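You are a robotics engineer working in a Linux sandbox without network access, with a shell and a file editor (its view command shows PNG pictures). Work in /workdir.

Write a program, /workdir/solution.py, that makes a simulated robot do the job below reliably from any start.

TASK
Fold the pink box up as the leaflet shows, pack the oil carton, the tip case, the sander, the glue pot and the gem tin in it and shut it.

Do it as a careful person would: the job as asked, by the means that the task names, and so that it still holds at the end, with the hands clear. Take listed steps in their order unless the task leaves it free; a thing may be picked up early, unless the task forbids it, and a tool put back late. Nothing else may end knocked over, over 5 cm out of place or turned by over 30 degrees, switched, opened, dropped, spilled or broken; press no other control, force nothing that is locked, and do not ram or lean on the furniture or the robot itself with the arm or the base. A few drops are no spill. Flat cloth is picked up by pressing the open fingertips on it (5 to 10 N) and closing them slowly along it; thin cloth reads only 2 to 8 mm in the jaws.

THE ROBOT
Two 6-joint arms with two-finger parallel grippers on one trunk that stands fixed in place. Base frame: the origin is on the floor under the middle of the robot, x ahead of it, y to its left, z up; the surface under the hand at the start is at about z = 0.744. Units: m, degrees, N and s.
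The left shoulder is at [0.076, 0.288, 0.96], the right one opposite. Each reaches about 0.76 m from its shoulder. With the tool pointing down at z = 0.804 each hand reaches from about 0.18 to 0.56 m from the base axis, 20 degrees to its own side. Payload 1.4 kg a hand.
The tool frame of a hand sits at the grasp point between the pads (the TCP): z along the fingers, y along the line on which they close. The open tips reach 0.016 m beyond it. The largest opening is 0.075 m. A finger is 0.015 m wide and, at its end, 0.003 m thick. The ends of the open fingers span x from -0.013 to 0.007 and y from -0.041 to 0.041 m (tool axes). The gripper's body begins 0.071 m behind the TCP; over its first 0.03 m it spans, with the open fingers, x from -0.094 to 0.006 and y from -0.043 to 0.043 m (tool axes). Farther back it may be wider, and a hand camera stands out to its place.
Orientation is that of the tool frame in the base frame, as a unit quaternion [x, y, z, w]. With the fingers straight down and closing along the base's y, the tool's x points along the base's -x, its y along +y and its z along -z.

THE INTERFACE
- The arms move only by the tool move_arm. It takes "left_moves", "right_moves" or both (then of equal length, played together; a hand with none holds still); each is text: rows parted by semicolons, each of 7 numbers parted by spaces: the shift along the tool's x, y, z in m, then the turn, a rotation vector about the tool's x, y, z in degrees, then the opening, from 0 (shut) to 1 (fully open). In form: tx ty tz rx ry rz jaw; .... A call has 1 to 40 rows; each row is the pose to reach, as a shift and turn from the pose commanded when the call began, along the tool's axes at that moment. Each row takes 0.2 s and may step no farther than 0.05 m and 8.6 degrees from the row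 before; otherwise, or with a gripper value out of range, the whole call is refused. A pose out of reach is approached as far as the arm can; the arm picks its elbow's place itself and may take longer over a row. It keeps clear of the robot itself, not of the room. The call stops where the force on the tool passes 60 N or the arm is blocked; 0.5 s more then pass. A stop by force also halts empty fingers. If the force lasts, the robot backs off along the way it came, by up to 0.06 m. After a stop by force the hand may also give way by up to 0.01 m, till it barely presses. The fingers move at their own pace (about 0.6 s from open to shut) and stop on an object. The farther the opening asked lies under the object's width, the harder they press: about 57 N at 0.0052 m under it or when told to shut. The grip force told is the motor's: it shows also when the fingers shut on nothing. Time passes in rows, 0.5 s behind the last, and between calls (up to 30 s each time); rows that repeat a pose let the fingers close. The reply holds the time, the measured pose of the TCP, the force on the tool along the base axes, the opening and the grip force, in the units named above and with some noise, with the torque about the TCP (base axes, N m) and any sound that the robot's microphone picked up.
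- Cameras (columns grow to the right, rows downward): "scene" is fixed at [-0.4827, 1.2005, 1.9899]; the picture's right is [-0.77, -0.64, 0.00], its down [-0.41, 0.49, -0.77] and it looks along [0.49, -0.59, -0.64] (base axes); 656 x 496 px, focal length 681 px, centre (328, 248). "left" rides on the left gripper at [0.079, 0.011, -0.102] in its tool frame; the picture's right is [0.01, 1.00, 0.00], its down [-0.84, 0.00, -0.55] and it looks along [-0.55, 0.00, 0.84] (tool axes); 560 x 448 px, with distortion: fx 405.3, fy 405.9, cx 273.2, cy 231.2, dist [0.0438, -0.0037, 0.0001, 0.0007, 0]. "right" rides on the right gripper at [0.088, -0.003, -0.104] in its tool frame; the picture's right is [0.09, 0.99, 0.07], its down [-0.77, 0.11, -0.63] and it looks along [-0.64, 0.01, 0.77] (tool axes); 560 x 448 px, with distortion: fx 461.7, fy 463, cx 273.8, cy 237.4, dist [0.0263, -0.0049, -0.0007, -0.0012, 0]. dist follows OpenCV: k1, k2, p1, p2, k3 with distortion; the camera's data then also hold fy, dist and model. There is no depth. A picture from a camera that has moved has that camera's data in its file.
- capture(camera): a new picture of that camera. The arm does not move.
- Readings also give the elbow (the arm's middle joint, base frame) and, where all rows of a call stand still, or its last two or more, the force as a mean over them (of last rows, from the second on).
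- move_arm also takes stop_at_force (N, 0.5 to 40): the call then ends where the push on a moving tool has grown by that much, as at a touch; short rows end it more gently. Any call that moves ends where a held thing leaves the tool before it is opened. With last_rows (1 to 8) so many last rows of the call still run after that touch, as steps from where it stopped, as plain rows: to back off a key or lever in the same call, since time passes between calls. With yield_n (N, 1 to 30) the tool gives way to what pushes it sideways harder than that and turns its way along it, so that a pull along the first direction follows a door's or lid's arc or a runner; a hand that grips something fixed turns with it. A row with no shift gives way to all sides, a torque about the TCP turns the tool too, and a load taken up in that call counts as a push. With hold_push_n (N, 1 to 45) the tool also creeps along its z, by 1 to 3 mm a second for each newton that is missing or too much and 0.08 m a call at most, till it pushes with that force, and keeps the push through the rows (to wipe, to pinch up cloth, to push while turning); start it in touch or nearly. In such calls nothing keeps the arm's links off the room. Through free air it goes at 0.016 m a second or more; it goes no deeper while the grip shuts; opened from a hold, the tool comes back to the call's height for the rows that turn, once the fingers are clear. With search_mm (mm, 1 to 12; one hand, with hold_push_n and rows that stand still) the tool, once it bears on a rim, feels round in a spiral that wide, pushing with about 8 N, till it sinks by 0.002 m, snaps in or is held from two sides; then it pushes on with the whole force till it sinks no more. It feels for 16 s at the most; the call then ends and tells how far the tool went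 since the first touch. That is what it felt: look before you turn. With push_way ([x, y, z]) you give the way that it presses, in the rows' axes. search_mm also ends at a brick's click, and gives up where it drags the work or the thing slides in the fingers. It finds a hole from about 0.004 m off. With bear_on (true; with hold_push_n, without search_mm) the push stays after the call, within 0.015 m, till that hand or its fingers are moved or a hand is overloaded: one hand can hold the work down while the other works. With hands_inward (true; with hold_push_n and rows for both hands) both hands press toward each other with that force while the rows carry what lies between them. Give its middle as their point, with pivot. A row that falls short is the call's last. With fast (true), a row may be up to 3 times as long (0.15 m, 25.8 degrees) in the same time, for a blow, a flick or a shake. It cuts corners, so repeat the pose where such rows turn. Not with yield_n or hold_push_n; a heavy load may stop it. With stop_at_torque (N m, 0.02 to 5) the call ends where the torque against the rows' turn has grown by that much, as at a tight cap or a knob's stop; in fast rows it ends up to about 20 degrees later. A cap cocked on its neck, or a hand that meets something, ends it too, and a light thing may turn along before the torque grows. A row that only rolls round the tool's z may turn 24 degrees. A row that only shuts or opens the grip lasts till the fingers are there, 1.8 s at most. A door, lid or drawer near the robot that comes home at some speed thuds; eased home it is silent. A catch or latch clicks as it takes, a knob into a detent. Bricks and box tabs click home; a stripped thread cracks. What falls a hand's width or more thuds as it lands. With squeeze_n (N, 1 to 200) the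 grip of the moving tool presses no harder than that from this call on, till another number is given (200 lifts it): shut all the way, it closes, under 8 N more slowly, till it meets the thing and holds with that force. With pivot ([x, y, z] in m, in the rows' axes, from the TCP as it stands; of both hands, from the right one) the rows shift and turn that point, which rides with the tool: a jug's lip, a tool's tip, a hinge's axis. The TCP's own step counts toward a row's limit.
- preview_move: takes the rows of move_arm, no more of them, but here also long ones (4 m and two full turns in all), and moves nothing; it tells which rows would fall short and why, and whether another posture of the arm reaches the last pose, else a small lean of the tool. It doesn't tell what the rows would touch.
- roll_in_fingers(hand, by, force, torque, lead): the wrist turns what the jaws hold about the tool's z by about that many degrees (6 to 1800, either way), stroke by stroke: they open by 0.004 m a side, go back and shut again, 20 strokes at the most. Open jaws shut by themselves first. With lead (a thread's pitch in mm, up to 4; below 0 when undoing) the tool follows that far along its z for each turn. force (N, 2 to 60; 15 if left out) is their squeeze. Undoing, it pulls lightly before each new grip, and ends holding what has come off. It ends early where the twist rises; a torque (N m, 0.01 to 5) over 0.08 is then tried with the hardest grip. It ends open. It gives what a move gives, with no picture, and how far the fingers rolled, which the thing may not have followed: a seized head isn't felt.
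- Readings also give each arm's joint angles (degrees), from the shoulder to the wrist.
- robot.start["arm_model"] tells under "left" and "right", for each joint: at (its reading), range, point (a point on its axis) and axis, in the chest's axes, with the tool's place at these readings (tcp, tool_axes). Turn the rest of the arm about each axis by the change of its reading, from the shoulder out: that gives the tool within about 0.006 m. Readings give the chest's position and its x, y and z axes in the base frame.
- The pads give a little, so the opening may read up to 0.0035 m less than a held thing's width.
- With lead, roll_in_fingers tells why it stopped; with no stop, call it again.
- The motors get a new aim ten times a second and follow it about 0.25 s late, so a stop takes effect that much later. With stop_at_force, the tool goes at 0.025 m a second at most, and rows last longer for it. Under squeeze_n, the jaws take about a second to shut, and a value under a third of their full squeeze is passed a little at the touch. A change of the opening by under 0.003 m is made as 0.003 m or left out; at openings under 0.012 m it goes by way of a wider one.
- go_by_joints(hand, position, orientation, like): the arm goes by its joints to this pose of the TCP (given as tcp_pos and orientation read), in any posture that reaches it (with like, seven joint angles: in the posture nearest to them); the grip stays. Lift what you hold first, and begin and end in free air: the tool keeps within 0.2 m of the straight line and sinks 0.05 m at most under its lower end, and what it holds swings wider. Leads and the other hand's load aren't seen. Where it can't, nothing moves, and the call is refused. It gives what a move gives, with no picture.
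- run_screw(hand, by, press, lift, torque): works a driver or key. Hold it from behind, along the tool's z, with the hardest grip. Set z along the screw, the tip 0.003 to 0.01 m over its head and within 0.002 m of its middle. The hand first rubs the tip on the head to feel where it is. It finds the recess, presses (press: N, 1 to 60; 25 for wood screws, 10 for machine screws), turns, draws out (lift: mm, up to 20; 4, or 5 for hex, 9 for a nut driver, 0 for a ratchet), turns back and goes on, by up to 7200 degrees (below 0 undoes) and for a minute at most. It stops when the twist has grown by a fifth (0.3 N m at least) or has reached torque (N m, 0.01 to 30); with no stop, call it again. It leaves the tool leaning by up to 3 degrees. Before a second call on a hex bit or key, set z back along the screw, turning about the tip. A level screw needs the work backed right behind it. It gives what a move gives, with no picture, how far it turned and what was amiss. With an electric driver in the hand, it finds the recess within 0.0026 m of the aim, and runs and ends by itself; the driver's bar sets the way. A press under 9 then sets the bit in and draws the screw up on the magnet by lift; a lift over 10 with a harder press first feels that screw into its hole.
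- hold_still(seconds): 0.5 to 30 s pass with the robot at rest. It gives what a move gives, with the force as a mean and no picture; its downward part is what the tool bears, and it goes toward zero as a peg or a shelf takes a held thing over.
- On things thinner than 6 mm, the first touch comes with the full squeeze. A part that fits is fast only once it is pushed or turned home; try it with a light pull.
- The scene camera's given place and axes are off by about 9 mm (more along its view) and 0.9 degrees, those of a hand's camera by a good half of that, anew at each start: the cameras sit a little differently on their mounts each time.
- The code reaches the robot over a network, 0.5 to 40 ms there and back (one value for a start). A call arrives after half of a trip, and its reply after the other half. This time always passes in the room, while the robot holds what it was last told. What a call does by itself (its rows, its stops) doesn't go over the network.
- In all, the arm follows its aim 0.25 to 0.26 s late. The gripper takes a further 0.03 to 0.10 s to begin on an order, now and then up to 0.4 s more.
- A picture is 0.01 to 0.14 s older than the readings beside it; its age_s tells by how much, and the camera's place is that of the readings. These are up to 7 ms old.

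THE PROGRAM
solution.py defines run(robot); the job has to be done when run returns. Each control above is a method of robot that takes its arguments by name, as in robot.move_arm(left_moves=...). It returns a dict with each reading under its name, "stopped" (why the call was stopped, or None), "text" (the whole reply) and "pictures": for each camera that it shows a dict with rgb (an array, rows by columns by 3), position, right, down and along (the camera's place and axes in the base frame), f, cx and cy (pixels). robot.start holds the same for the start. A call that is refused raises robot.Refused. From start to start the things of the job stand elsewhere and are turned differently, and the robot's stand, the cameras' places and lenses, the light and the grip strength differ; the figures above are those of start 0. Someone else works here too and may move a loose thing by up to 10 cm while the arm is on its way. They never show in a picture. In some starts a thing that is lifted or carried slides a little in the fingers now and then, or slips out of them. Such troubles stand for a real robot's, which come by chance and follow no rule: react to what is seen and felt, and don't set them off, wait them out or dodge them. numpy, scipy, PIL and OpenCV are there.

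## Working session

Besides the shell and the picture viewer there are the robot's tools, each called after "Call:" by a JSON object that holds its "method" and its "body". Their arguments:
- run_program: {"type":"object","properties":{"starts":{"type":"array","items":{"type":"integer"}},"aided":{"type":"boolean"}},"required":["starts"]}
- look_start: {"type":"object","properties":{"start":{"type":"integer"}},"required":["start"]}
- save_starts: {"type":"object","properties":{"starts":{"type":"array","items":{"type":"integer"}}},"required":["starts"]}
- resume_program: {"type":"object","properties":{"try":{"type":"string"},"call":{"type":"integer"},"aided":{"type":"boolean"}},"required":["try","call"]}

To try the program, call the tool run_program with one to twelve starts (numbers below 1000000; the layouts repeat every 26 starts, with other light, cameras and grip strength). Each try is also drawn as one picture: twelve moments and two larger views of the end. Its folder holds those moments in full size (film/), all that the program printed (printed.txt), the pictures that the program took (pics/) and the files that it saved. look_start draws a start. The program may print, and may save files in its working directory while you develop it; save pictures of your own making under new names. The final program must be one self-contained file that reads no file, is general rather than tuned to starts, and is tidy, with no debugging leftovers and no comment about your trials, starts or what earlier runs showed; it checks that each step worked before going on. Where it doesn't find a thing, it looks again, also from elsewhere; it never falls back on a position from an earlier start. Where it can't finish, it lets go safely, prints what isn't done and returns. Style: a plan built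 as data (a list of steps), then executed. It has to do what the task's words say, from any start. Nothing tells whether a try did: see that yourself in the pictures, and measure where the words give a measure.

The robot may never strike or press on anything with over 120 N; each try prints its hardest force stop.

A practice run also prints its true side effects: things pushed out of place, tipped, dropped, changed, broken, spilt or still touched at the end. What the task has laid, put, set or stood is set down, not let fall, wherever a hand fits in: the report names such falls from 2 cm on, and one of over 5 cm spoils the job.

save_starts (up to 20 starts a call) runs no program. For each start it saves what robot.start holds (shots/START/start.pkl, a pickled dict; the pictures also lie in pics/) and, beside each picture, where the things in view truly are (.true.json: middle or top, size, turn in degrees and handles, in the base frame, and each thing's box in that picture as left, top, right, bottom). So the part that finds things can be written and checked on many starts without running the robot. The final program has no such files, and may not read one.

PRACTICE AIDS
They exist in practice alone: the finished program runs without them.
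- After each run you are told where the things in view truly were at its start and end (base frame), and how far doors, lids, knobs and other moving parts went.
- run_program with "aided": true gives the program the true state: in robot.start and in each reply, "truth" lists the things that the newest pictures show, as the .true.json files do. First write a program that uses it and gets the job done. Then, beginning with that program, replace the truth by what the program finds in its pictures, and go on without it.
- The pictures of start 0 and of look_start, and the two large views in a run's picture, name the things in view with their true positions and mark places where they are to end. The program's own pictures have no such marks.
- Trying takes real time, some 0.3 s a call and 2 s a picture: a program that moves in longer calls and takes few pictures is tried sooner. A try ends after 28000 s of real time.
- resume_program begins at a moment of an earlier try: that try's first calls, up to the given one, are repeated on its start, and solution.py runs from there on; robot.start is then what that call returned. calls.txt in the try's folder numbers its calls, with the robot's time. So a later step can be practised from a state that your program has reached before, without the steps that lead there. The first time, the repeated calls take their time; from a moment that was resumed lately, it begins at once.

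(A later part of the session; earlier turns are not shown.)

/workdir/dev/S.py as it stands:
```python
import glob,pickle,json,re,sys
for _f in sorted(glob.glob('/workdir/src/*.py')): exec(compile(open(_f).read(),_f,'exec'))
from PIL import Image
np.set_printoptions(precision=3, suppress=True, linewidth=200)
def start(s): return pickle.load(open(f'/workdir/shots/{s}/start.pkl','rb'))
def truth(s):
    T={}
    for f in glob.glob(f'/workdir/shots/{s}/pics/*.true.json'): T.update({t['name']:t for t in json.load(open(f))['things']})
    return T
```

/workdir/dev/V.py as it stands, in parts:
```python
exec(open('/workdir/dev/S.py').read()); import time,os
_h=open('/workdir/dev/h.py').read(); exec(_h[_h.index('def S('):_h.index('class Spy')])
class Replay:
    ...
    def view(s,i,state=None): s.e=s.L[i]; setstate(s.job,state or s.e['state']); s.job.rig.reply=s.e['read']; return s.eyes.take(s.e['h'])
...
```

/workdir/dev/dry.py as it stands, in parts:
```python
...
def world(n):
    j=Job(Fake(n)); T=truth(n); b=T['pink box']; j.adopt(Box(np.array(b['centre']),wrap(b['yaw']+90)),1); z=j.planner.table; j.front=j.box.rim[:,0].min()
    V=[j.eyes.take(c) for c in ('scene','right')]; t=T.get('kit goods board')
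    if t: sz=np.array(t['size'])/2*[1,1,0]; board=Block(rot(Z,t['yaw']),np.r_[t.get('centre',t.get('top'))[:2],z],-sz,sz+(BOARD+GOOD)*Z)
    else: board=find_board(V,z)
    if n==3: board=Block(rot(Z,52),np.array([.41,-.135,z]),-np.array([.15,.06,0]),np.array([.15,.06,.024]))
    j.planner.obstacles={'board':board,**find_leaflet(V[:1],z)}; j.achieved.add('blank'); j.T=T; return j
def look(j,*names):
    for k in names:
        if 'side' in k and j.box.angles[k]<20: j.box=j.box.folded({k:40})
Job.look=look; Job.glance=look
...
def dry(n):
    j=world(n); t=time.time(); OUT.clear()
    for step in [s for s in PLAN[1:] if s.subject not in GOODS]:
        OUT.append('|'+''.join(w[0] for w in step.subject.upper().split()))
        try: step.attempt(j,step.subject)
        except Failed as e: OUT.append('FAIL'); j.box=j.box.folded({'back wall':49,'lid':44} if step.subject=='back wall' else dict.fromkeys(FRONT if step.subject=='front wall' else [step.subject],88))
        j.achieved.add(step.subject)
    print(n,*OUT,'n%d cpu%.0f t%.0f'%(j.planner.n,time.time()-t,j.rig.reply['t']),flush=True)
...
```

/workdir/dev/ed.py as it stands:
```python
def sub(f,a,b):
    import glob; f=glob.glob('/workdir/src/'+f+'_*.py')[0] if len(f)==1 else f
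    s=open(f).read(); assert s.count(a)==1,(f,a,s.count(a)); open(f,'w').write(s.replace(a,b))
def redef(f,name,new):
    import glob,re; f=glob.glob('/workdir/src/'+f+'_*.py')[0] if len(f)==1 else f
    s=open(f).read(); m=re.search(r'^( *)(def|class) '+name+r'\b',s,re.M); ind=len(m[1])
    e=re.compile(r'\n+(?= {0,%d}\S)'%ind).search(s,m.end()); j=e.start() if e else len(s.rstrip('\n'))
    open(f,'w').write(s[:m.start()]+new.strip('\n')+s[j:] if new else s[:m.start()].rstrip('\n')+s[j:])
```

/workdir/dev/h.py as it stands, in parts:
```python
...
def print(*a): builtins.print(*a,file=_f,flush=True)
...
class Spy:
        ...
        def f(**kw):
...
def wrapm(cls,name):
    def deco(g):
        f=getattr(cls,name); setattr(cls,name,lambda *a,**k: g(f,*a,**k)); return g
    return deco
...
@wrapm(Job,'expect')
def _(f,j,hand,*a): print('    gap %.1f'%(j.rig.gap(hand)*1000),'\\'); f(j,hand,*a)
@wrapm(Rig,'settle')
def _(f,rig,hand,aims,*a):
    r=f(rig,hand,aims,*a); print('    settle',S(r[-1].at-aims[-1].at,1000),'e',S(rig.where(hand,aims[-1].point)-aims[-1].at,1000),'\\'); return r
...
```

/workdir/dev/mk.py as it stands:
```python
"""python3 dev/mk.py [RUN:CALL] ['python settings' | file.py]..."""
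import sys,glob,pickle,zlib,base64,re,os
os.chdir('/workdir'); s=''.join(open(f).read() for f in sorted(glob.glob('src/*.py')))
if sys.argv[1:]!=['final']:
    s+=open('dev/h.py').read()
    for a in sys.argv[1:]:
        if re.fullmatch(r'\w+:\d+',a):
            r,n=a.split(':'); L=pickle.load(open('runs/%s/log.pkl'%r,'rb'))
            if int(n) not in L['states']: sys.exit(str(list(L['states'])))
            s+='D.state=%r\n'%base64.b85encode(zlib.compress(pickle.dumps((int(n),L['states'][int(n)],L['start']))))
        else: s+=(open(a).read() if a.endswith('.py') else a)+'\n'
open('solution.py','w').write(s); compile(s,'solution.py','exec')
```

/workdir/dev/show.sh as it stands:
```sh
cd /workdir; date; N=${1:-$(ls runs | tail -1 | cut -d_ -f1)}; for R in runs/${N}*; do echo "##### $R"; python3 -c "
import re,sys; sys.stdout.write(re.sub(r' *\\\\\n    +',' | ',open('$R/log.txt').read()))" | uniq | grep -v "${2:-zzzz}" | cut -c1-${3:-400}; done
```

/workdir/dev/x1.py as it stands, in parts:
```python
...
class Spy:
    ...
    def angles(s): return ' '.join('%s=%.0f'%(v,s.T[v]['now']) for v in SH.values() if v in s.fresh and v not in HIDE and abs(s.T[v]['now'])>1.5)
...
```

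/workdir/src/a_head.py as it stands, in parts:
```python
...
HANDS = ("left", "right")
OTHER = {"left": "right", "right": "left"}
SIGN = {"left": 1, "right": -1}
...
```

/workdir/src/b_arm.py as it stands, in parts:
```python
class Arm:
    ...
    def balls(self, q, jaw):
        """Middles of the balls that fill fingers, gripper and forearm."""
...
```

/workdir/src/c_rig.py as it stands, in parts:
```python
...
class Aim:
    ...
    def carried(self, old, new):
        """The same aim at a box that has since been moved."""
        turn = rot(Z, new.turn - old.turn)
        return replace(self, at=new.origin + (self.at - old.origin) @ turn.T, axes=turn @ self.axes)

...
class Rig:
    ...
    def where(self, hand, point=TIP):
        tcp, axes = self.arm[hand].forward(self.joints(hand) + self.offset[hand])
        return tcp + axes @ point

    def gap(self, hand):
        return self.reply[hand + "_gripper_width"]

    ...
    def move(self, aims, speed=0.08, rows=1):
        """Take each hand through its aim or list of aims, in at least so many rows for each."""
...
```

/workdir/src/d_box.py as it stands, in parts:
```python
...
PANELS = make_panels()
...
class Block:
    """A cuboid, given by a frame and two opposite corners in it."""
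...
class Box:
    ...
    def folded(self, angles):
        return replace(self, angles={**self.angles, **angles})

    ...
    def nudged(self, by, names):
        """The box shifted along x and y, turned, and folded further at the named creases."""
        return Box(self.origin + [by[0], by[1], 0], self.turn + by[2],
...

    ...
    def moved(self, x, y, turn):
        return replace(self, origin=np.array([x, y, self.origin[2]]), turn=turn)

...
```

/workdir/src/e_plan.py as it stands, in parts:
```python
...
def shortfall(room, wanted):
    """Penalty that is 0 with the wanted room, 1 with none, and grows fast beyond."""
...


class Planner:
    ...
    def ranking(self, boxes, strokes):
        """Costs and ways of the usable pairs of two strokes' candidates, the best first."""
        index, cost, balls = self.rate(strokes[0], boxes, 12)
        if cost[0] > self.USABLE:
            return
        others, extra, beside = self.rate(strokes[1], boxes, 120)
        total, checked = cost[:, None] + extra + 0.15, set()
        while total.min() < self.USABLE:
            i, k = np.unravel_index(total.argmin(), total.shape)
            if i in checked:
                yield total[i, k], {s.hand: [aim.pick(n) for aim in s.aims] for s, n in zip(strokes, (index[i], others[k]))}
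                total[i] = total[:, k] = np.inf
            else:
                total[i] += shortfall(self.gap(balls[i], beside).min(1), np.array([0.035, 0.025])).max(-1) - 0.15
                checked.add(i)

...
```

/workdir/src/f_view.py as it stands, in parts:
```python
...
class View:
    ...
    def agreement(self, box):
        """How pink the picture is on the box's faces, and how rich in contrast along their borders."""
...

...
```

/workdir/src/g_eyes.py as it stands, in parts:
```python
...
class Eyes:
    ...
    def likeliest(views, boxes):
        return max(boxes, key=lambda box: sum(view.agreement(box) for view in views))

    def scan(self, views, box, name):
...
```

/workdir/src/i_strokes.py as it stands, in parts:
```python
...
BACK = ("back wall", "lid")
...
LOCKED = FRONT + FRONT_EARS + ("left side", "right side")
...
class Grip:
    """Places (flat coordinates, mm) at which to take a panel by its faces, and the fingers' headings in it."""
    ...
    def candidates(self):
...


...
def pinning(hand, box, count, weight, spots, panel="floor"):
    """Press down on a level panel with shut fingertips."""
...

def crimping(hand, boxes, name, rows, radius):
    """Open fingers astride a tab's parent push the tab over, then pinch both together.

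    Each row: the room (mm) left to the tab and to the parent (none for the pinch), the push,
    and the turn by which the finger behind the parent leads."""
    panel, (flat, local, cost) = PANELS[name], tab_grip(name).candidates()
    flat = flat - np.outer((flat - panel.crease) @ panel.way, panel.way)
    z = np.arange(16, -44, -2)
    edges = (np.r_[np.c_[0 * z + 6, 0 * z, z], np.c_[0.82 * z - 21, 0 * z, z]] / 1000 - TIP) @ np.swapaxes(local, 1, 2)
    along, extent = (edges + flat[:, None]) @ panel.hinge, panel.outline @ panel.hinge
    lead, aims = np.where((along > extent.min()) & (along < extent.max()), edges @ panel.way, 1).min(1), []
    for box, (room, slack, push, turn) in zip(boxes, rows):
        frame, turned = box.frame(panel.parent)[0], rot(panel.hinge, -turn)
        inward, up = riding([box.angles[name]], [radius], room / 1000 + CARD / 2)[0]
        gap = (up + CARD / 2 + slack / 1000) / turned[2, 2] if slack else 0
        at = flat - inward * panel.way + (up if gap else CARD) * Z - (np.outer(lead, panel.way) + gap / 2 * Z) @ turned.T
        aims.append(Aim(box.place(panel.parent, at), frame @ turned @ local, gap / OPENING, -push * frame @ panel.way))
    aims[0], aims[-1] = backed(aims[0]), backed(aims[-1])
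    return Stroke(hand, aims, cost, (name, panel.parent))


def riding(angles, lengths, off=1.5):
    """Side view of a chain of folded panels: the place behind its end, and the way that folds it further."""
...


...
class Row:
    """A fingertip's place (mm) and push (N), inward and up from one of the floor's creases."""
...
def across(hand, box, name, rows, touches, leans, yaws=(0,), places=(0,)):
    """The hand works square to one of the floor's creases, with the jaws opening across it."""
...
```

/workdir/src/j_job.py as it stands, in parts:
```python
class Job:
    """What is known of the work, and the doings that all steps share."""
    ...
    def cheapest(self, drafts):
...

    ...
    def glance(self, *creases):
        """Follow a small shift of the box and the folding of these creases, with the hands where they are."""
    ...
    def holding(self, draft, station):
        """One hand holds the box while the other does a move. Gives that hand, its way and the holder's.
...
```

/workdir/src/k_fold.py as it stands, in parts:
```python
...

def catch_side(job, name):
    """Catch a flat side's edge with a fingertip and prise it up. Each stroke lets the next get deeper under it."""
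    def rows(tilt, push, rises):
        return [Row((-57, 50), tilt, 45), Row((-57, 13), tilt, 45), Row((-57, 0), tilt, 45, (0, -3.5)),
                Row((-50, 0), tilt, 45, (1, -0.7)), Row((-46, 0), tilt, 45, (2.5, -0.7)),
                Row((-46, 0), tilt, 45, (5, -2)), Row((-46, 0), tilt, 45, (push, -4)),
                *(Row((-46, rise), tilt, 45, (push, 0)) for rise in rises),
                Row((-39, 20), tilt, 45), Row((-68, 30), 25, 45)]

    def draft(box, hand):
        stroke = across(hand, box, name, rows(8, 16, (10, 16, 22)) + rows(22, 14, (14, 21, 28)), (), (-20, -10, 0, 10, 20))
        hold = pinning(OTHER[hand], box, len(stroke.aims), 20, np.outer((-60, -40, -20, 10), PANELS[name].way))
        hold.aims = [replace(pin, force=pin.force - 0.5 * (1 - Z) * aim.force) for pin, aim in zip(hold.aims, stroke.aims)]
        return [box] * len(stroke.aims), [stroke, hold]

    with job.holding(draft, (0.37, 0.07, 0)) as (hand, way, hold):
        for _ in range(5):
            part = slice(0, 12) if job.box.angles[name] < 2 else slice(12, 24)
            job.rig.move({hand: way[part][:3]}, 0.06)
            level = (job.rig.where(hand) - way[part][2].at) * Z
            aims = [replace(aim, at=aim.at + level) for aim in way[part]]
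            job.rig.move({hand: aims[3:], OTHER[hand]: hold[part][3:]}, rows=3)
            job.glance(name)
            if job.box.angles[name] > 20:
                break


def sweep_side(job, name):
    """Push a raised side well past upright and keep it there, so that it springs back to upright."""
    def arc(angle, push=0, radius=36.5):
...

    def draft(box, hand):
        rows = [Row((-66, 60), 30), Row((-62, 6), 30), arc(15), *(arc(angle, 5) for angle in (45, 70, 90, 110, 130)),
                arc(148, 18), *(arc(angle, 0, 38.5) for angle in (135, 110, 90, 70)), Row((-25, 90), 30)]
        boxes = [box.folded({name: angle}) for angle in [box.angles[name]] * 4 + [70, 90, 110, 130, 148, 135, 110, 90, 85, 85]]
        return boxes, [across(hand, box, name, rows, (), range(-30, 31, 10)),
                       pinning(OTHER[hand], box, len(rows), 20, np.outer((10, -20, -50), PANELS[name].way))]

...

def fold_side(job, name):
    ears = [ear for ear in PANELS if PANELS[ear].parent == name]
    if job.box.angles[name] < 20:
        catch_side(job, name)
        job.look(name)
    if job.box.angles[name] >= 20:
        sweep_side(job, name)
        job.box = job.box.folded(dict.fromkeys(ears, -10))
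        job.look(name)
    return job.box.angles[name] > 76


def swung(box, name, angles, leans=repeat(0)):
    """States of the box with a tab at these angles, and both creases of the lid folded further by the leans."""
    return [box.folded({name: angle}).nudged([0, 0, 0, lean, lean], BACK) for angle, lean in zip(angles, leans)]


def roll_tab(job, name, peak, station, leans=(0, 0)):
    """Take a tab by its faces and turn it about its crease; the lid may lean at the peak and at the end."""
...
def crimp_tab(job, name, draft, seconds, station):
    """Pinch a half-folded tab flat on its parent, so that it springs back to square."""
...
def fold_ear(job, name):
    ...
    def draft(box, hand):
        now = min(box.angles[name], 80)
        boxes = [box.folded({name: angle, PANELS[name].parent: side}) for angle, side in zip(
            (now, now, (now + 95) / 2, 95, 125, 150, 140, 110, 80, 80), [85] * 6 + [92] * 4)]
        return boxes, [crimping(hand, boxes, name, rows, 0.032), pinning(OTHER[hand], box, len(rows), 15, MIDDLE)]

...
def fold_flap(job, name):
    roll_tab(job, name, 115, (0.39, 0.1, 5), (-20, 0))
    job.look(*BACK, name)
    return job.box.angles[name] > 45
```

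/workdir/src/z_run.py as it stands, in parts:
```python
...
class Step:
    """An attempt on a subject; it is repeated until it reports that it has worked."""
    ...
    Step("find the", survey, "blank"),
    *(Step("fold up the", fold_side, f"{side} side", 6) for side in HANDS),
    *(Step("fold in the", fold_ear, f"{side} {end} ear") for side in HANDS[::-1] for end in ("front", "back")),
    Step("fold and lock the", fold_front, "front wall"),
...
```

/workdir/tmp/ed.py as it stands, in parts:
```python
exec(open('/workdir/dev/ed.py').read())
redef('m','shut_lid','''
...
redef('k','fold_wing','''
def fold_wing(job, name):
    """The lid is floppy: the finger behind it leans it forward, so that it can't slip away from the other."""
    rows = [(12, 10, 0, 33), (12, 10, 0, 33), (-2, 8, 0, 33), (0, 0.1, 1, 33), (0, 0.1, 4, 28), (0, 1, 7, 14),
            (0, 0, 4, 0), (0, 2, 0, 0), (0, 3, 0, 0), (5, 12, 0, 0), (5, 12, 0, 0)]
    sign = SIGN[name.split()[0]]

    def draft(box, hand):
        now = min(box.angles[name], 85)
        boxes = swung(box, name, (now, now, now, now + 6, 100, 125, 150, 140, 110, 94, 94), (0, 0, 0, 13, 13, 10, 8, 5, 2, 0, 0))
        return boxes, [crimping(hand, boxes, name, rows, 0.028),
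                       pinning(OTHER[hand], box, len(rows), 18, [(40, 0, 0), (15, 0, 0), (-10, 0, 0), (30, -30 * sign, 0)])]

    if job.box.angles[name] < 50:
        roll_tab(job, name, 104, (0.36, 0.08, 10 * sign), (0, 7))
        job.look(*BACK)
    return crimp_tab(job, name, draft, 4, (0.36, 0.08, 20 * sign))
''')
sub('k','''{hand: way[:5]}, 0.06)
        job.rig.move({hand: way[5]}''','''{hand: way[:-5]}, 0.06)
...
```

```bash
cd /workdir && python3 - <<'EOF'
exec(open('dev/ed.py').read())
sub('g','''        return max(boxes, key=lambda box: sum(view.agreement(box) for view in views))
''','''        """The box that agrees best with the views; without good reason, the creases stay as in the first."""
        return max(boxes, key=lambda box: sum(view.agreement(box) for view in views)
                   - sum(abs(box.angles[name] - boxes[0].angles[name]) for name in PANELS) / 2)
''')
sub('e','''                total[i] += shortfall(self.gap(balls[i], beside).min(1), np.array([0.035, 0.025])).max(-1) - 0.15
''','''                gaps = self.gap(balls[i], beside).min(1) - [0, 0.012]
                total[i] += shortfall(gaps, np.array([0.035, 0.018])).max(-1) - 0.15
''')
redef('k','catch_side','''
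def catch_side(job, side):
    """Catch a flat side's edge with a fingertip and prise it up. Each stroke lets the next get deeper under it."""
    def rows(tilt, push):
        return [Row((-58, 50), tilt, 45), Row((-58, 13), tilt, 45), Row((-58, 0), tilt, 45, (0, -3.5)),
                Row((-50, 0), tilt, 45, (1, -0.7)), Row((-46, 0), tilt, 45, (2.5, -0.7)),
                Row((-46, 0), tilt, 45, (5, -2)), Row((-46, 0), tilt, 45, (push, -4)),
                *(Row((-46, rise), tilt, 45, (push, 0)) for rise in (11, 18, 25, 32)),
                Row((-39, 24), tilt, 45), Row((-68, 34), 25, 45)]

    def draft(box, hand):
        stroke = across(hand, box, name, rows(8, 16) + rows(22, 15), (), (-20, -10, 0, 10, 20))
        hold = pinning(OTHER[hand], box, len(stroke.aims), 26, np.outer((-60, -40, -20, 10), PANELS[name].way))
        hold.aims = [replace(pin, force=pin.force - 0.5 * (1 - Z) * aim.force) for pin, aim in zip(hold.aims, stroke.aims)]
        return [box] * len(stroke.aims), [stroke, hold]

    name = side + " side"
    if job.box.angles[name] > 20:
        return True
    with job.holding(draft, (0.37, 0.07, 0)) as (hand, way, hold):
        planned = job.box
        for _ in range(4):
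            part = slice(0, 13) if job.box.angles[name] < 2 else slice(13, 26)
            aims = [aim.carried(planned, job.box) for aim in way[part]]
            job.rig.move({hand: aims[:3]}, 0.06)
            level = (job.rig.where(hand) - aims[2].at) * Z
            job.rig.move({hand: [replace(aim, at=aim.at + level) for aim in aims[3:]], OTHER[hand]: hold[part][3:]}, rows=3)
            job.glance(name)
            if job.box.angles[name] > 20:
                break
    job.look(name)
    return job.box.angles[name] > 20
''')
redef('k','fold_side','''
def fold_side(job, name):
    ears = [ear for ear in PANELS if PANELS[ear].parent == name]
    if catch_side(job, name.split()[0]):
        sweep_side(job, name)
        job.box = job.box.folded(dict.fromkeys(ears, -12))
        job.look(name, *ears)
    return job.box.angles[name] > 76
''')
sub('k','arc(148, 18)','arc(148, 15)')
sub('z','''    *(Step("fold up the", fold_side, f"{side} side", 6) for side in HANDS),
''','''    *(Step("prise up the side on the", catch_side, side, 6) for side in HANDS[::-1]),
    *(Step("fold up the", fold_side, f"{side} side") for side in HANDS),
''')
sub('dev/h.py','''@wrapm(Rig,'settle')''','''@wrapm(Rig,'gap')
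def _(f,rig,hand):
    if traceback.extract_stack(limit=3)[0].name=='crimp_tab': print('    gap %.1f'%(f(rig,hand)*1000))
    return f(rig,hand)
@wrapm(Rig,'settle')''')
sub('dev/h.py',"def _(f,j,hand,*a): print('    gap %.1f'%(j.rig.gap(hand)*1000),'\\\\'); f(j,hand,*a)","def _(f,j,hand,*a):\n    if not .0018<j.rig.gap(hand)<.0025: print('    gap %.1f'%(j.rig.gap(hand)*1000),'\\\\')\n    f(j,hand,*a)")
EOF
sed -i "s/if 'side' in k and j.box.angles\[k\]<20/if k.endswith('side') and j.box.angles[k]<20/" dev/dry.py
time python3 dev/dry.py 0 13 17 22 | cut -c1-900; grep -E '^(13|22) ' tmp/dry.txt | cut -c1-900
```

```text
13 |R [36,16,0 l0.3] r0.1 |L l0.0 |LS l0.0 |RS r0.1 |RFE [38,12,0 l0.0] r0.3 r0.1 |RBE r0.1 r0.1 |LFE l0.9 [44,12,-10 r0.0] l0.1 |LBE l0.1 l0.1 |FW l0.6 r0.5 |BW [36,12,0 l0.0] r2.0 r0.4 |LW l0.9 [36,12,20 r0.2] l0.7 |RW [36,12,0 r0.1] r0.3 [36,14,-20 r0.2] r1.0 |F r0.5 |L [38,12,60 l0.4] r0.2 r0.0 n148 cpu57 t626
0 |R r0.0 |L l0.1 |LS l0.0 |RS r0.0 |RFE [38,8,0 l0.0] r0.0 r0.1 |RBE r0.0 r0.0 |LFE l0.1 l0.2 |LBE l0.0 l0.0 |FW [46,8,0 r0.0] l0.2 r0.4 |BW [34,24,-40 l0.0] r1.6 [36,10,0 l0.2] r0.5 |LW [42,8,10 l0.2] l0.2 [36,8,20 r0.1] l0.6 |RW [36,8,-10 r0.1] r0.3 [36,20,-20 l0.2] r0.8 |F r0.7 |L [38,10,60 r0.4] r0.6 r0.0 n152 cpu61 t628
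17 |R r0.1 |L [36,8,0 l0.1] l0.0 |LS l0.0 |RS r0.1 |RFE r0.3 r0.9 |RBE r0.0 r0.0 |LFE l0.3 l0.8 |LBE l0.0 l0.0 |FW [46,8,0 l0.0] r0.2 r0.3 |BW [34,20,-40 l0.0] r1.6 [36,10,0 l0.2] r0.4 |LW [42,6,10 l0.2] l0.2 [36,8,20 r0.1] l0.6 |RW [36,8,-10 r0.1] r0.3 [40,16,-40 l0.2] r0.7 |F r0.8 |L [38,10,60 r0.4] r0.2 r0.0 n156 cpu62 t631
22 |R [38,24,0 l0.1] r0.1 |L l0.0 |LS l0.0 |RS r0.1 |RFE [38,18,10 l0.0] r0.0 r0.1 |RBE l0.1 l0.3 |LFE l1.0 [44,20,10 l0.0] l0.2 |LBE l0.1 l0.1 |FW r0.5 r0.9 |BW [38,22,40 l0.1] l2.9 l0.7 |LW [50,20,20 l0.1] l0.7 [36,18,20 l0.3] l1.5 |RW [38,18,0 r0.1] r0.2 [38,22,-40 l0.2] r0.6 |F [40,20,60 l0.3] l1.3 |L r0.3 r0.0 n202 cpu71 t642
13 |LS l0.5 [36,16,0 l0.3] l0.0 |RS r0.4 r0.0 |RFE [38,12,0 l0.0] r0.3 r0.3 |RBE r0.1 r0.1 |LFE l0.9 [44,12,-10 r0.0] l0.2 |LBE l0.0 l0.1 |FW l0.6 r0.5 |BW [36,12,0 l0.0] r2.0 r0.4 |LW l1.0 [36,12,20 r0.1] l0.7 |RW [36,12,0 r0.1] r0.3 [36,14,-20 r0.2] r0.9 |F r0.6 |L [38,12,60 l0.4] r0.2 r0.0 n148 cpu85 t626
22 |LS l0.1 l0.0 |RS [38,24,0 l0.0] r0.4 r0.1 |RFE [38,18,10 l0.0] r0.0 r0.1 |RBE l0.1 l0.3 |LFE l0.9 [44,20,10 l0.0] l0.2 |LBE l0.1 l0.1 |FW r0.5 r0.9 |BW [38,22,40 l0.1] l2.9 l0.7 |LW [50,20,20 l0.1] l0.5 [36,18,20 l0.3] l1.5 |RW [38,18,0 r0.1] r0.3 [38,22,-40 l0.2] r0.6 |F [46,22,30 l0.3] l1.3 |L [38,20,60 l0.2] r0.2 r0.0 n206 cpu76 t651
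real	2m13.926s
user	4m2.228s
sys	0m8.634s
```

```bash
cd /workdir && python3 dev/mk.py 084_start13:539 'D.stop="right wing";D.tries=1;D.verbose=("fold_wing",);D.snap=("scene","hand")'
```

```text
(no output)
```

Call:
{"method": "resume_program", "body": {"try": "084_start13", "call": 539, "aided": true}}

```text
start 13: the program ran to its end; ended at 847 s after 86 calls; force stops 0; side effects: none; picture: runs/086_start13/film.png
truly, at the start (base frame, m): pink box middle [0.435, 0.23, 0.75], turned -12.0 degrees; oil carton middle [0.592, -0.161, 0.766], turned 64.0 degrees; pink box inside top [0.435, 0.232, 0.751], turned -12.0 degrees; tip case middle [0.533, -0.151, 0.765], turned 48.0 degrees; sander middle [0.501, -0.097, 0.766], turned 57.0 degrees; glue pot middle [0.429, -0.122, 0.766], turned -1.0 degrees; gem tin middle [0.426, -0.069, 0.766], turned 41.0 degrees; pink box left front ear middle [0.296, 0.154, 0.75], turned to -0.0 degrees (shut 90.0, open 0.0); pink box wall top middle [0.409, 0.105, 0.75], turned to -0.0 degrees (shut 90.0, open 0.0); pink box front wall middle [0.415, 0.132, 0.75], turned to -0.0 degrees (shut 90.0, open 0.0); pink box left side middle [0.317, 0.255, 0.75], turned to -0.0 degrees (shut 90.0, open 0.0); pink box inner wall middle [0.404, 0.079, 0.75], turned to -0.0 degrees (shut 90.0, open 0.0); pink box left back ear middle [0.337, 0.353, 0.75], turned to 0.0 degrees (shut 90.0, open 0.0); pink box right front ear middle [0.533, 0.106, 0.75], turned to -0.0 degrees (shut 90.0, open 0.0); pink box back wall middle [0.455, 0.329, 0.75], turned to -0.0 degrees (shut 90.0, open 0.0); pink box right side middle [0.553, 0.206, 0.75], turned to 0.0 degrees (shut 90.0, open 0.0)
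truly, at the end (base frame, m): pink box middle [0.36, 0.125, 0.75], turned -69.0 degrees; oil carton middle [0.592, -0.161, 0.766], turned 64.0 degrees; pink box inside top [0.362, 0.126, 0.751], turned -69.0 degrees; tip case middle [0.533, -0.151, 0.765], turned 48.0 degrees; sander middle [0.501, -0.097, 0.766], turned 57.0 degrees; glue pot middle [0.429, -0.122, 0.766], turned -1.0 degrees; gem tin middle [0.426, -0.069, 0.766], turned 41.0 degrees; pink box lid flap middle [0.451, 0.159, 0.949], turned to -8.7 degrees (shut 90.0, open 0.0); pink box left lid wing middle [0.405, 0.25, 0.86], turned to 59.1 degrees (shut 90.0, open 0.0); pink box lid middle [0.455, 0.161, 0.858], turned to 45.3 degrees (shut 90.0, open 0.0); pink box right lid wing middle [0.494, 0.058, 0.861], turned to 0.8 degrees (shut 90.0, open 0.0); pink box wall top middle [0.291, 0.099, 0.798], turned to 83.0 degrees (shut 90.0, open 0.0); pink box left side middle [0.326, 0.215, 0.774], turned to 91.0 degrees (shut 90.0, open 0.0); pink box inner wall middle [0.295, 0.1, 0.775], turned to 96.1 degrees (shut 90.0, open 0.0); pink box front wall middle [0.288, 0.098, 0.774], turned to 89.4 degrees (shut 90.0, open 0.0); pink box left back ear middle [0.403, 0.215, 0.773], turned to 93.3 degrees (shut 90.0, open 0.0)
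truly, parts that move: pink box left front ear turns from 90 (shut) to 0 (open) degrees: -0 at the start, -27.9 to 172 on the way, 89.6 at the end; pink box wall top turns from 90 (shut) to 0 (open) degrees: -0 at the start, -3.5 to 98 on the way, 83 at the end; pink box front wall turns from 90 (shut) to 0 (open) degrees: -0 at the start, -7.7 to 90.8 on the way, 89.4 at the end; pink box left side turns from 90 (shut) to 0 (open) degrees: -0 at the start, -0 to 146.3 on the way, 91 at the end; pink box inner wall turns from 90 (shut) to 0 (open) degrees: -0 at the start, -2.7 to 102.6 on the way, 96.1 at the end; pink box left back ear turns from 90 (shut) to 0 (open) degrees: 0 at the start, -27.9 to 172 on the way, 93.3 at the end; pink box right front ear turns from 90 (shut) to 0 (open) degrees: -0 at the start, -30.4 to 172 on the way, 89.6 at the end; pink box back wall turns from 90 (shut) to 0 (open) degrees: -0 at the start, -1.5 to 69 on the way, 49.5 at the end
```

```bash
cd /workdir && bash dev/show.sh
```

```text
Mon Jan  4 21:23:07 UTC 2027
##### runs/086_start13
== right #539 t785 cpu1
== left #539 t785 cpu1
== left wing #539 t785 cpu1
 > fold_wing #539
  shift to 360,120 20
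  look v3 0.84 (359,116,20) d 0,-8,-1,-0.6 LS=90/91 RS=90/90 LFE=90/? RFE=90/90 LBE=92/? RBE=91/? FW=90/89 WT=90/83 IW=90/96 BW=52/? LID=39/45 LW=60/59 FL=0/-9
  .stand left -,-,1.4,-,-,-,-,-,-,-,4.2,-,-,-,-,-,4.6,-,-,-,0.3,1.1,-,0.1 rej0 6s
    559 r 15,0,13 e-1,-2,-3 g0.0 LS=91 RS=90 LBE=93 RBE=92 FW=89 WT=83 IW=96 BW=49 LW=59
    562 r 15,0,1 e3,2,6 g0.0 
    565 r 15,0,1 e-3,-0,-1 g0.0 
  glance v12 0.79 (363,120,20) d 3,-6,-1,-0.7 LBE=96/93 RBE=91/92 BW=55/49
    571 l 119,139,191 e3,1,-3 g34.7 LID=45 FL=-9
    574 l 105,116,143 e-0,0,0 g34.7 
    577 l 101,102,143 e-1,0,-0 g40.1 LFE=90
    580 l 42,103,134 e3,-2,2 g33.2 BW=64 LID=53
    583 l 41,89,133 e4,-11,10 g33.2 BW=69 LID=57
    586 l 53,82,138 e-2,-21,16 g27.2 BW=65
    589 l 67,77,141 e-1,-13,11 g0.0 BW=60 LID=53
    gap 0.0
    592 l 75,80,142 e-1,-1,1 g23.0 
    595 l 84,93,143 e-1,-1,-0 g30.9 
    598 l 97,105,143 e-1,0,-1 g41.8 BW=54 LID=49
    601 l 96,133,191 e-0,1,0 g42.0 BW=50 LID=45
    604 r 15,0,1 e0,-0,7 g0.0 
    607 r 15,0,13 e1,-2,-1 g0.0 
    610 r 15,0,71 e1,-2,-0 g0.0 
  look v43 0.82 (358,117,20) d -2,-8,-1,-0.6 LBE=91/93
GAVE UP left wing
    620 l 32,193,254 e-2,-1,0 g75.0 r 3,26,270 e0,0,2 g74.8 
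    623 l 32,193,254 e-2,-1,0 g75.0 r 3,26,270 e0,0,2 g74.8 
== end #625 t847 cpu9
```

```bash
cd /workdir && python3 dev/V.py 086_start13 4 0.55 14 16 18 20 15 17 19 21
```

```text
(no output)
```

View /workdir/tmp/a.png

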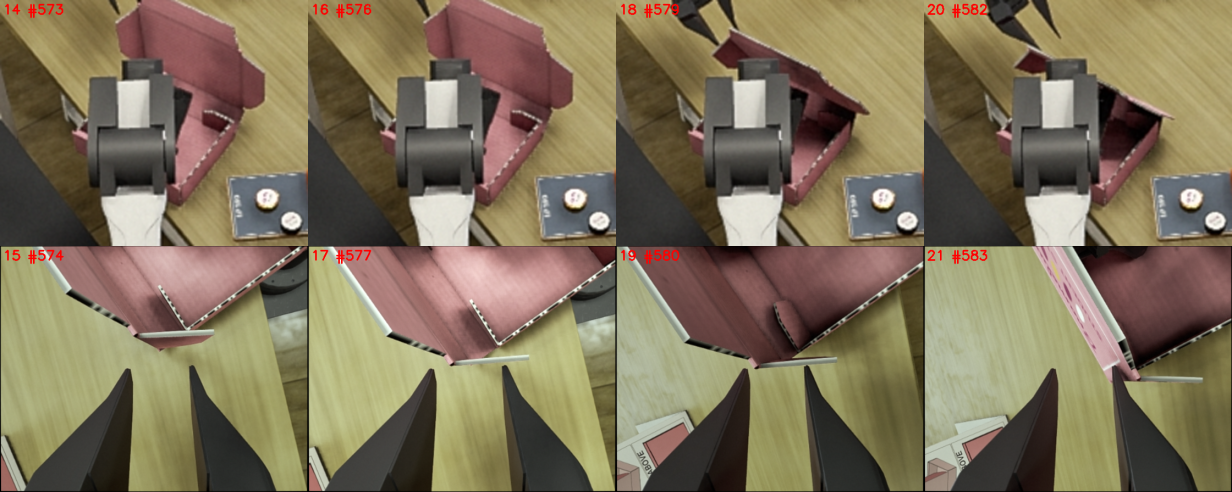

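```bash
cd /workdir
cat > tmp/w2.py <<'EOF'
exec(open('dev/dry.py').read().split("if __name__")[0])
class Got(Exception): pass
def grab(f):
    h=Job.holding
    def g(j,d,s): raise Got(d)
    Job.holding=g
    try: f()
    except Got as e: return e.args[0]
    finally: Job.holding=h
def base(n=0):
    j=world(n); j.planner.obstacles={'x':Block(np.eye(3),np.array([5.,5,5]),-X,X)}
    j.box=j.box.folded({**dict.fromkeys(LOCKED,90),'left back ear':92,'right back ear':92,'back wall':50,'lid':44}); return j
def table(j,d,title,xs=(.34,.38,.44),ys=(.08,.14,.22),hs=(-40,-20,0,20,40)):
    o=[title]
    for x in xs:
        o.append('  x%.2f '%x+' | '.join(' '.join((lambda c:'%s%.1f'%(list(c[2])[0][0],c[0]) if c[2] else '  - ')(j.cheapest(d(j.box.moved(x,y,t),h) for h in HANDS)) for t in hs) for y in ys))
    print('\n'.join(o),flush=True)
def job(a):
    name,now,peak=a; j=base(); j.box=j.box.folded({name:now,**({'left wing':92} if 'right' in name else {})})
    table(j,grab(lambda:roll_tab(j,name,peak,None,(0,7))),str(a))
if __name__=='__main__' and sys.argv[0].endswith('w2.py'):
    import multiprocessing as mp; mp.Pool(2).map(job,[(w+' wing',n,p) for n,p in ((0,85),(48,132),(0,122)) for w in HANDS],1)
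EOF
time python3 tmp/w2.py
```

```text
('left wing', 0, 85)
  x0.34   -  l4.3 l1.7   -    -  |   -    -  l0.9   -    -  |   -    -  l4.1 l4.0   - 
  x0.38   -    -  l0.2 l2.1 l3.9 |   -    -  l0.2 l3.9   -  |   -    -  l4.5 l3.3   - 
  x0.44   -    -  l0.2 l0.1 l0.2 |   -    -  l5.3 l0.2 l0.5 |   -    -    -  l0.2 l2.0
('right wing', 0, 85)
  x0.34   -  r1.3 r0.2 r0.2   -  |   -  r3.6 r0.4 r0.2 l2.7 |   -  r4.0 r0.3 r0.3   - 
  x0.38 r3.9 r0.3 r0.1   -    -  | r3.9 r0.2 r0.3   -    -  |   -  r0.3 r0.1   -    - 
  x0.44 r0.2 r0.2 r0.3   -    -  | r0.1 r0.3 r0.2   -    -  |   -  r0.3 r0.3   -    - 
('right wing', 48, 132)
  x0.34   -    -  r3.2   -    -  |   -    -    -    -    -  |   -    -    -    -    - 
  x0.38   -    -  r2.2   -    -  |   -    -    -    -    -  |   -    -    -    -    - 
  x0.44   -    -    -  r3.0   -  |   -    -    -    -    -  |   -    -    -    -    - 
('left wing', 48, 132)
  x0.34   -  l4.2   -    -    -  | l4.7 l4.4   -    -    -  | l4.0 l5.2   -    -    - 
  x0.38 l3.6 l4.4 l3.6 l1.3   -  | l1.8 l3.6   -    -    -  | l1.5 l2.6   -    -    - 
  x0.44 l2.8 l4.1 l1.6 l3.5 l4.7 | l2.6 l2.2 l2.5 l3.2 l2.0 |   -  l1.5 l2.8 l3.2 l4.0
('left wing', 0, 122)
  x0.34   -    -    -    -    -  |   -    -    -    -    -  |   -    -    -    -    - 
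  x0.38   -    -  l2.7 l1.0 l2.4 |   -    -  l5.0   -  l2.4 |   -    -    -    -    - 
  x0.44   -    -  l1.1 l0.9 l1.0 |   -    -    -  l1.0 l0.4 |   -    -    -  l1.0 l1.0
('right wing', 0, 122)
  x0.34   -    -  r1.0 r1.8   -  |   -    -  r2.0 r2.2   -  |   -    -    -    -    - 
  x0.38   -  r1.3 r1.6   -    -  |   -    -  r1.4   -    -  |   -    -    -    -    - 
  x0.44   -    -  r1.1   -    -  |   -    -    -    -    -  |   -    -    -    -    - 
real	0m55.215s
user	1m38.058s
sys	0m3.976s
```

```bash
cd /workdir && cat > tmp/w3.py <<'EOF'
exec(open('tmp/w2.py').read().split("def job(a)")[0])
_tg=tab_grip
def job(a):
    global tab_grip
    name,u,way,spread,turn,lean=a; j=base(); j.box=j.box.folded({name:62,**({'left wing':92} if 'right' in name else {})}); sign=SIGN[name.split()[0]]
    tab_grip=lambda n: Grip(n,[(u,sign*117,0)],-way*sign,spread,("lid",))
    rows = [(12, 10, 0, turn), (12, 10, 0, turn), (-2, 8, 0, turn), (0, 0.1, 1, turn), (0, 0.1, 4, turn*.85), (0, 1, 7, turn*.42),(0, 0, 4, 0), (0, 2, 0, 0), (0, 3, 0, 0), (5, 12, 0, 0), (5, 12, 0, 0)]
    def draft(box,hand):
        now=62; boxes=[box.folded({name:A}).nudged([0,0,0,1.35*l*lean/13,.65*l*lean/13],BACK) for A,l in zip((now, now, now, now + 6, 100, 125, 150, 140, 110, 94, 94), (0, 0, 0, 13, 13, 10, 8, 5, 2, 0, 0))]
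        return boxes,[crimping(hand,boxes,name,rows,.032),pinning(OTHER[hand], box, len(rows), 18, [(40, 0, 0), (15, 0, 0), (-10, 0, 0), (30, -30 * sign, 0)])]
    table(j,draft,str(a),xs=(.35,.40),hs=np.array((-20,0,20,40,60))*sign)
import multiprocessing as mp; mp.Pool(2).map(job,[(w+' wing',*p) for p in ((230,140,50,33,13),(190,125,35,33,15),(190,125,35,18,15),(190,125,35,8,15)) for w in HANDS],1)
EOF
time python3 tmp/w3.py
```

```text
('left wing', 230, 140, 50, 33, 13)
  x0.35   -    -  l0.8   -    -  |   -    -  l1.1   -    -  |   -    -    -  l1.6   - 
  x0.40   -    -  l1.5 l5.6   -  |   -    -  l3.2   -    -  |   -    -    -  l0.8   - 
('right wing', 230, 140, 50, 33, 13)
  x0.35   -    -  r2.3 r5.2   -  |   -    -  r0.8 r2.5   -  |   -    -  r2.9 r1.2   - 
  x0.40   -    -  r2.3 r5.1 r5.0 |   -    -  r1.0 r1.5 r2.0 |   -    -  r1.1 r1.0 r1.1
('left wing', 190, 125, 35, 33, 15)
  x0.35   -    -  l0.7   -    -  |   -    -  l0.7   -    -  |   -    -  l1.4 l0.9   - 
  x0.40   -    -  l0.9   -    -  |   -    -  l1.3   -    -  |   -    -    -  l0.7   - 
('right wing', 190, 125, 35, 33, 15)
  x0.35   -    -  r1.1   -    -  |   -    -  r1.6 r1.5   -  |   -    -  r2.5 r1.9   - 
  x0.40   -    -  r1.1   -    -  |   -    -  r2.1 r1.1 r4.2 |   -    -  r1.9 r1.3 r1.0
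('left wing', 190, 125, 35, 18, 15)
  x0.35   -  l0.7 l0.8   -    -  |   -  l1.1 l0.6   -    -  |   -    -  l0.7 l0.7   - 
  x0.40   -  l1.8 l0.8   -    -  |   -    -  l0.7   -    -  |   -    -  l1.1 l0.7   - 
('left wing', 190, 125, 35, 8, 15)
  x0.35   -  l0.4 l0.8   -    -  |   -  l0.5 l0.6   -    -  |   -  l1.2 l0.6 l0.8   - 
  x0.40   -  l0.8 l0.8   -    -  |   -  l1.2 l0.7   -    -  |   -    -  l0.6 l0.7   - 
('right wing', 190, 125, 35, 18, 15)
  x0.35   -  r1.5 r1.0   -    -  |   -  r0.8 r1.1   -    -  |   -  r2.3 r3.2 r3.0   - 
  x0.40   -  r1.0 r1.8   -    -  |   -  r1.9 r1.0 r1.2 r1.4 |   -  r1.4 r1.1 r1.3 r1.2
('right wing', 190, 125, 35, 8, 15)
  x0.35   -  r0.9 r1.0   -    -  |   -  r1.5 r1.6   -    -  |   -  r3.1 r2.6 r5.1   - 
  x0.40   -  r0.8 r1.0   -    -  |   -  r1.9 r1.1 r1.4 r3.9 |   -  r1.1 r1.1 r1.2   - 
real	0m47.990s
user	1m16.041s
sys	0m4.138s
```

```bash
cd /workdir && python3 - <<'EOF'
exec(open('dev/ed.py').read())
sub('i','def crimping(hand, boxes, name, rows, radius):','def crimping(hand, boxes, grip, rows):')
sub('i','''    panel, (flat, local, cost) = PANELS[name], tab_grip(name).candidates()
''','''    name, panel, (flat, local, cost) = grip.panel, PANELS[grip.panel], grip.candidates()
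''')
sub('i','riding([box.angles[name]], [radius], room','riding([box.angles[name]], [0.032], room')
sub('k','crimping(hand, boxes, name, rows, 0.032)','crimping(hand, boxes, tab_grip(name), rows)')
sub('k','''    """States of the box with a tab at these angles, and both creases of the lid folded further by the leans."""
    return [box.folded({name: angle}).nudged([0, 0, 0, lean, lean], BACK) for angle, lean in zip(angles, leans)]''',
'''    """States of the box with a tab at these angles, and the lid leaning forward by so much more."""
    return [box.folded({name: angle}).nudged([0, 0, 0, 0.65 * lean, 0.35 * lean], BACK) for angle, lean in zip(angles, leans)]''')
sub('k','def swung(box, name, angles, leans=repeat(0)):','def swung(box, name, angles, leans):')
sub('k','(0.39, 0.1, 5), (-20, 0))','(0.39, 0.1, 5), (-40, 0))')
redef('k','fold_wing','''
def fold_wing(job, name):
    """The lid is floppy: the finger behind it leans it forward, so that it can't slip away from the other."""
    rows = [(12, 10, 0, 36), (12, 10, 0, 36), (-3, 8, 0, 36), (0, 0.1, 0.5, 36), (0, 0.1, 3, 29), (0, 1, 6, 14),
            (0, 0, 4, 0), (0, 2, 0, 0), (0, 3, 0, 0), (5, 12, 0, 0), (5, 12, 0, 0)]
    sign = SIGN[name.split()[0]]

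    def draft(box, hand):
        now = min(box.angles[name], 85)
        boxes = swung(box, name, (now, now, now, now + 6, 100, 125, 150, 140, 110, 94, 94), (0, 0, 0, 30, 30, 22, 16, 10, 4, 0, 0))
        return boxes, [crimping(hand, boxes, Grip(name, [(190, sign * 117, 0)], -125 * sign, 35), rows),
                       pinning(OTHER[hand], box, len(rows), 18, [(40, 0, 0), (15, 0, 0), (-10, 0, 0), (30, -30 * sign, 0)])]

    if job.box.angles[name] < 50:
        roll_tab(job, name, 106, (0.38, 0.08, 5 * sign), (0, 14))
        job.look(*BACK)
    return crimp_tab(job, name, draft, 4, (0.36, 0.1, 20 * sign))
''')
EOF
grep -n "repeat" src/*.py | cut -c1-140; cat src/l_pack.py src/m_shut.py; python3 dev/mk.py 084_start13:539 'D.stop="flap";D.tries=2;D.verbose=("fold_wing",);D.brief=True;D.snap=("scene",)'
```

```text
src/a_head.py:7:from itertools import cycle, islice, repeat
src/l_pack.py:60:    return min(job.planner.rate(picking(h, job.goods[name]), repeat(job.box), 1)[1][0] for h in HANDS)
src/z_run.py:5:    """An attempt on a subject; it is repeated until it reports that it has worked."""


GOODS = ("oil carton", "tip case", "sander", "glue pot", "gem tin")
# Places on the floor (mm) that leave room for the fingers, the wings and the flap.
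CUBOID_SLOTS = [(29, -41, 0), (29, 37, 0), (-21, 40, 0)]
TIN_SLOTS = [(-21, -21, 0), (-21, -62, 0)]


def free_slots(job, good):
    slots = np.array(TIN_SLOTS if good.round else CUBOID_SLOTS) / 1000
    taken = sum((other.block.distance(slots) < 0.01 for other in job.packed.values()), np.zeros(len(slots)))
    return slots[taken == taken.min()] + CARD / 2 * Z


def floor_at(job, place):
    place = np.r_[place[:2], job.box.origin[2]]
    on_board, in_box = (block.distance(place) < 0.001 for block in (job.planner.obstacles["board"], job.box.slab("floor")))
    return job.planner.table + (CARD if in_box else BOARD * on_board)


def tick_off(job):
    """Count as packed what lies in the box, clear of where the wings and the flap come down."""
    for name, good in list(job.goods.items()):
        inside = replace(good, origin=(good.origin - job.box.origin) @ rot(Z, job.box.turn),
                         turn=0 if good.round else good.turn - job.box.turn)
        u, v, _ = inside.corners.T
        if -0.058 < u.min() and u.max() < 0.08 and abs(v).max() < 0.089:
            forget(job, name)
            job.packed[name] = inside


def sight(job, views):
    """Note the unpacked goods that the views show, and return them."""
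    seen = {name: good for view in views for name, good in find_goods(view, partial(floor_at, job)).items()
            if name not in job.packed}
    job.goods |= seen
    job.planner.obstacles |= {name: good.block for name, good in seen.items()}
    return seen


def forget(job, name):
    del job.planner.obstacles[name]
    return job.goods.pop(name)


def seek(job, name, *first):
    """Look for a thing: at the given places, then on and around the board and the box."""
    board, box = job.planner.obstacles["board"], job.box.origin
    board.high[2] = BOARD  # from now on each thing on it is kept clear of singly
    around = [board.shift + board.turn @ (x, y, 0) for x, y in ((0, 0), (0.13, 0), (-0.13, 0), (0, 0.1), (0, -0.1))]
    for place, swing in zip((*first, *around, (board.shift + box) / 2, box), cycle((-30, 10))):
        with suppress(Failed):
            if name in sight(job, job.pictures([box, place], swing, 78)[:2]):
                return tick_off(job)
    raise Failed("it is nowhere to be seen")


def effort(job, name):
    """The cost of the best way to pick a thing up."""
    return min(job.planner.rate(picking(h, job.goods[name]), repeat(job.box), 1)[1][0] for h in HANDS)


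def draw_nearer(job, name):
    """Rake a thing toward the end of the board that the arm reaches best."""
    board, good, foot = job.planner.obstacles["board"], job.goods[name], job.rig.arm["right"].points[0]
    goal = min((board.shift + board.turn[:, 0] * x for x in (-0.1, 0, 0.1)), key=lambda place: np.linalg.norm(place - foot))
    strokes = [raking(h, name, good, 0.07 * unit((goal - good.origin) * (1 - Z))) for h in HANDS]
    hand, way, _ = job.engage(job.cheapest(
        ([job.box] * 5, [stroke, job.viewer(OTHER[stroke.hand], job.box.origin, 5)]) for stroke in strokes))
    forget(job, name)
    job.rig.move({hand: way[1]})
    job.rig.settle(hand, way[2:], 0.04)
    seek(job, name, way[3].at)


def stow(job, name):
    """Take a thing with a light grip, set it down in its slot and see where it lies."""
    def draft(box, hand):
        return [box] * 8, [packing(hand, planned, box, free_slots(job, planned)), job.viewer(OTHER[hand], box.origin, 8)]

    rig, planned = job.rig, job.goods[name]
    hand, way, _ = job.engage(job.stand(draft, (0.34, 0.04, -25)))
    box = job.box
    job.glance()
    forget(job, name)
    good = sight(job, [job.eyes.take(hand)]).get(name)
    if not good or np.linalg.norm(good.origin - planned.origin) > 0.02 or abs(wrap(good.turn - planned.turn, 180)) > 15:
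        raise Failed(f"the {name} is not where it was")
    good = replace(forget(job, name), turn=planned.turn + wrap(good.turn - planned.turn, 180))
    _, above, hover, grasp, lifted = (aim.carried(planned, good) for aim in way[:5])
    over, low, laid = (replace(aim.carried(box, job.box), jaw=0) for aim in way[5:])

    rig.squeeze = 12
    rig.move({hand: [above, hover]})
    grasp = rig.settle(hand, [hover.shifted(-0.004 * Z), grasp])[-1]
    rig.move({hand: replace(grasp, jaw=0)}, rows=6)
    job.expect(hand, 0.012, 0.045, f"the fingers missed the {name}")
    rig.move({hand: replace(lifted, jaw=0)})
    rig.travel(job.planner.route({hand: over}, job.box)[0], {hand: over})
    job.expect(hand, 0.012, 0.045, f"the {name} has slipped out")
    rig.move({hand: low})
    laid = rig.settle(hand, [replace(laid, force=-Z)], 0.04)[-1]
    jaw = (rig.gap(hand) + 0.012) / OPENING
    rig.move({hand: [replace(laid, jaw=jaw), replace(over, jaw=jaw)]}, rows=5)
    rig.squeeze = 200
    seek(job, name, job.box.origin, laid.at)


def pack(job, name):
    """A thing that is hard to get at waits for the easier ones; if it lies far off, it is drawn nearer."""
    if name not in job.goods | job.packed:
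        seek(job, name)
    if name not in job.packed:
        efforts = {other: effort(job, other) for other in job.goods}
        first = name if efforts[name] < 0.7 else min(efforts, key=efforts.get)
        far = np.linalg.norm((job.goods[first].origin - job.rig.arm["right"].points[0])[:2]) > 0.52
        (draw_nearer if far and efforts[first] > 0.7 else stow)(job, first)
    return name in job.packed


SHUT = {"back wall": 88, "lid": 92, "flap": 88}


def on_lid(opening, along, above=0, push=(0, 0)):
    """The inner fingertip on the lid, at a distance from its crease; the outer one hangs before the flap."""
    back, down = rot(Z, -opening)[:2, 0], -rot(Z, -opening)[:2, 1]
    return Row((153.2, 48.3) - along * back - (above + 1.5) * down, 17, 45, push @ np.array([back, down]), 1)


def tuck_draft(box, hand):
    """One hand swings the lid over and then backs the box up. The other stops the box from sliding,
    then takes the lid over and tucks the flap in."""
    def swing(angles, push=0, off=4):
        place, normal = riding(angles, [48.3, 25], off)
        return Row(place, 42, 0, push * normal)

    def stop(place, push=0):
        return Row(place, 42, 0, (push, 0))

    wall, lid, flap = (box.angles[name] for name in (*BACK, "flap"))
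    over = swing((90, 64), 5.5)
    moments = [  # back wall, lid and flap; the hand behind; the hand in front
        ((wall, lid, flap), swing((wall, lid), off=45), stop((-45, 75))),
        ((wall, lid, flap), swing((wall, lid), off=15), stop((-15, 25))),
        ((wall, lid, flap), swing((wall, lid)), stop((-4, 25))),
        ((65, 47, flap), swing((65, 47), 2), stop((-4, 25), 1)),
        ((80, 53, flap), swing((80, 53), 3.5), stop((-4, 25), 1.5)),
        ((90, 70, flap), over, stop((-4, 25), 1)),
        ((90, 70, flap), over, stop((-40, 60))),
        ((90, 70, flap), over, on_lid(23, 150, 45)),
        ((90, 70, flap), over, on_lid(23, 130, 20)),
        ((90, 70, flap), over, on_lid(23, 130)),
        ((86, 72, flap), stop((-15, 70)), on_lid(23, 130)),
        ((86, 72, flap), stop((-17, 36)), on_lid(23, 130)),
        ((86, 72, flap), stop((-7, 36)), on_lid(23, 119)),
        ((86, 72, 90), stop((-7, 36), 2.5), on_lid(23, 107, 0, (3.5, 0))),
        ((86, 72, 108), stop((-7, 36), 4), on_lid(22, 99, 0, (5, 0))),
        ((86, 82, 105), stop((-7, 36), 4), on_lid(12, 100, 0, (5, 1))),
        ((86, 82, 95), stop((-7, 36)), on_lid(12, 120)),
        ((86, 88, 92), stop((-17, 36)), on_lid(5, 122, 0, (0, 3))),
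        ((86, 88, 92), stop((-45, 75)), on_lid(5, 130, 60)),
    ]
    states, behind, before = zip(*moments)
    return [box.folded(dict(zip((*BACK, "flap"), state))) for state in states], [
        across(hand, box, "front wall", before, (*FRONT, *FRONT_EARS, "lid", "flap"), range(-30, 31, 10)),
        across(OTHER[hand], box, "back wall", behind, (*BACK, "left back ear", "right back ear"), range(-60, 61, 15), (-20, 0, 20))]


def press_lid(job):
    """Ease the lid down till it is flush with the walls; the flap's friction keeps it there."""
    shut = job.box.folded(SHUT)
    hand, way, _ = job.engage(job.cheapest(
        ([shut] * 3, [pinning(h, shut, 3, 0, [(250, 0, 0)], "lid"), job.viewer(OTHER[h], shut.origin, 3)]) for h in HANDS))
    for push in range(12):
        job.rig.move({hand: replace(way[2].shifted(0.002 * Z), force=-push * Z)}, 0.04, 2)
        if job.rig.where(hand)[2] < way[2].at[2] + 0.003:
            break
    job.rig.move({hand: way[0]})
    job.box = shut


def shut_lid(job, name):
    if job.box.angles[name] < 70:
        hand, before, behind = job.engage(job.stand(tuck_draft, (0.38, 0.1, 60)))
        job.rig.move({hand: before, OTHER[hand]: behind}, 0.06, 4)
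        job.box = job.box.folded({**SHUT, name: 84})
        job.look(*BACK)
    if job.box.angles[name] >= 70:
        press_lid(job)
        job.look(*BACK)
    return sum(job.box.angles[crease] for crease in BACK) > 176
```

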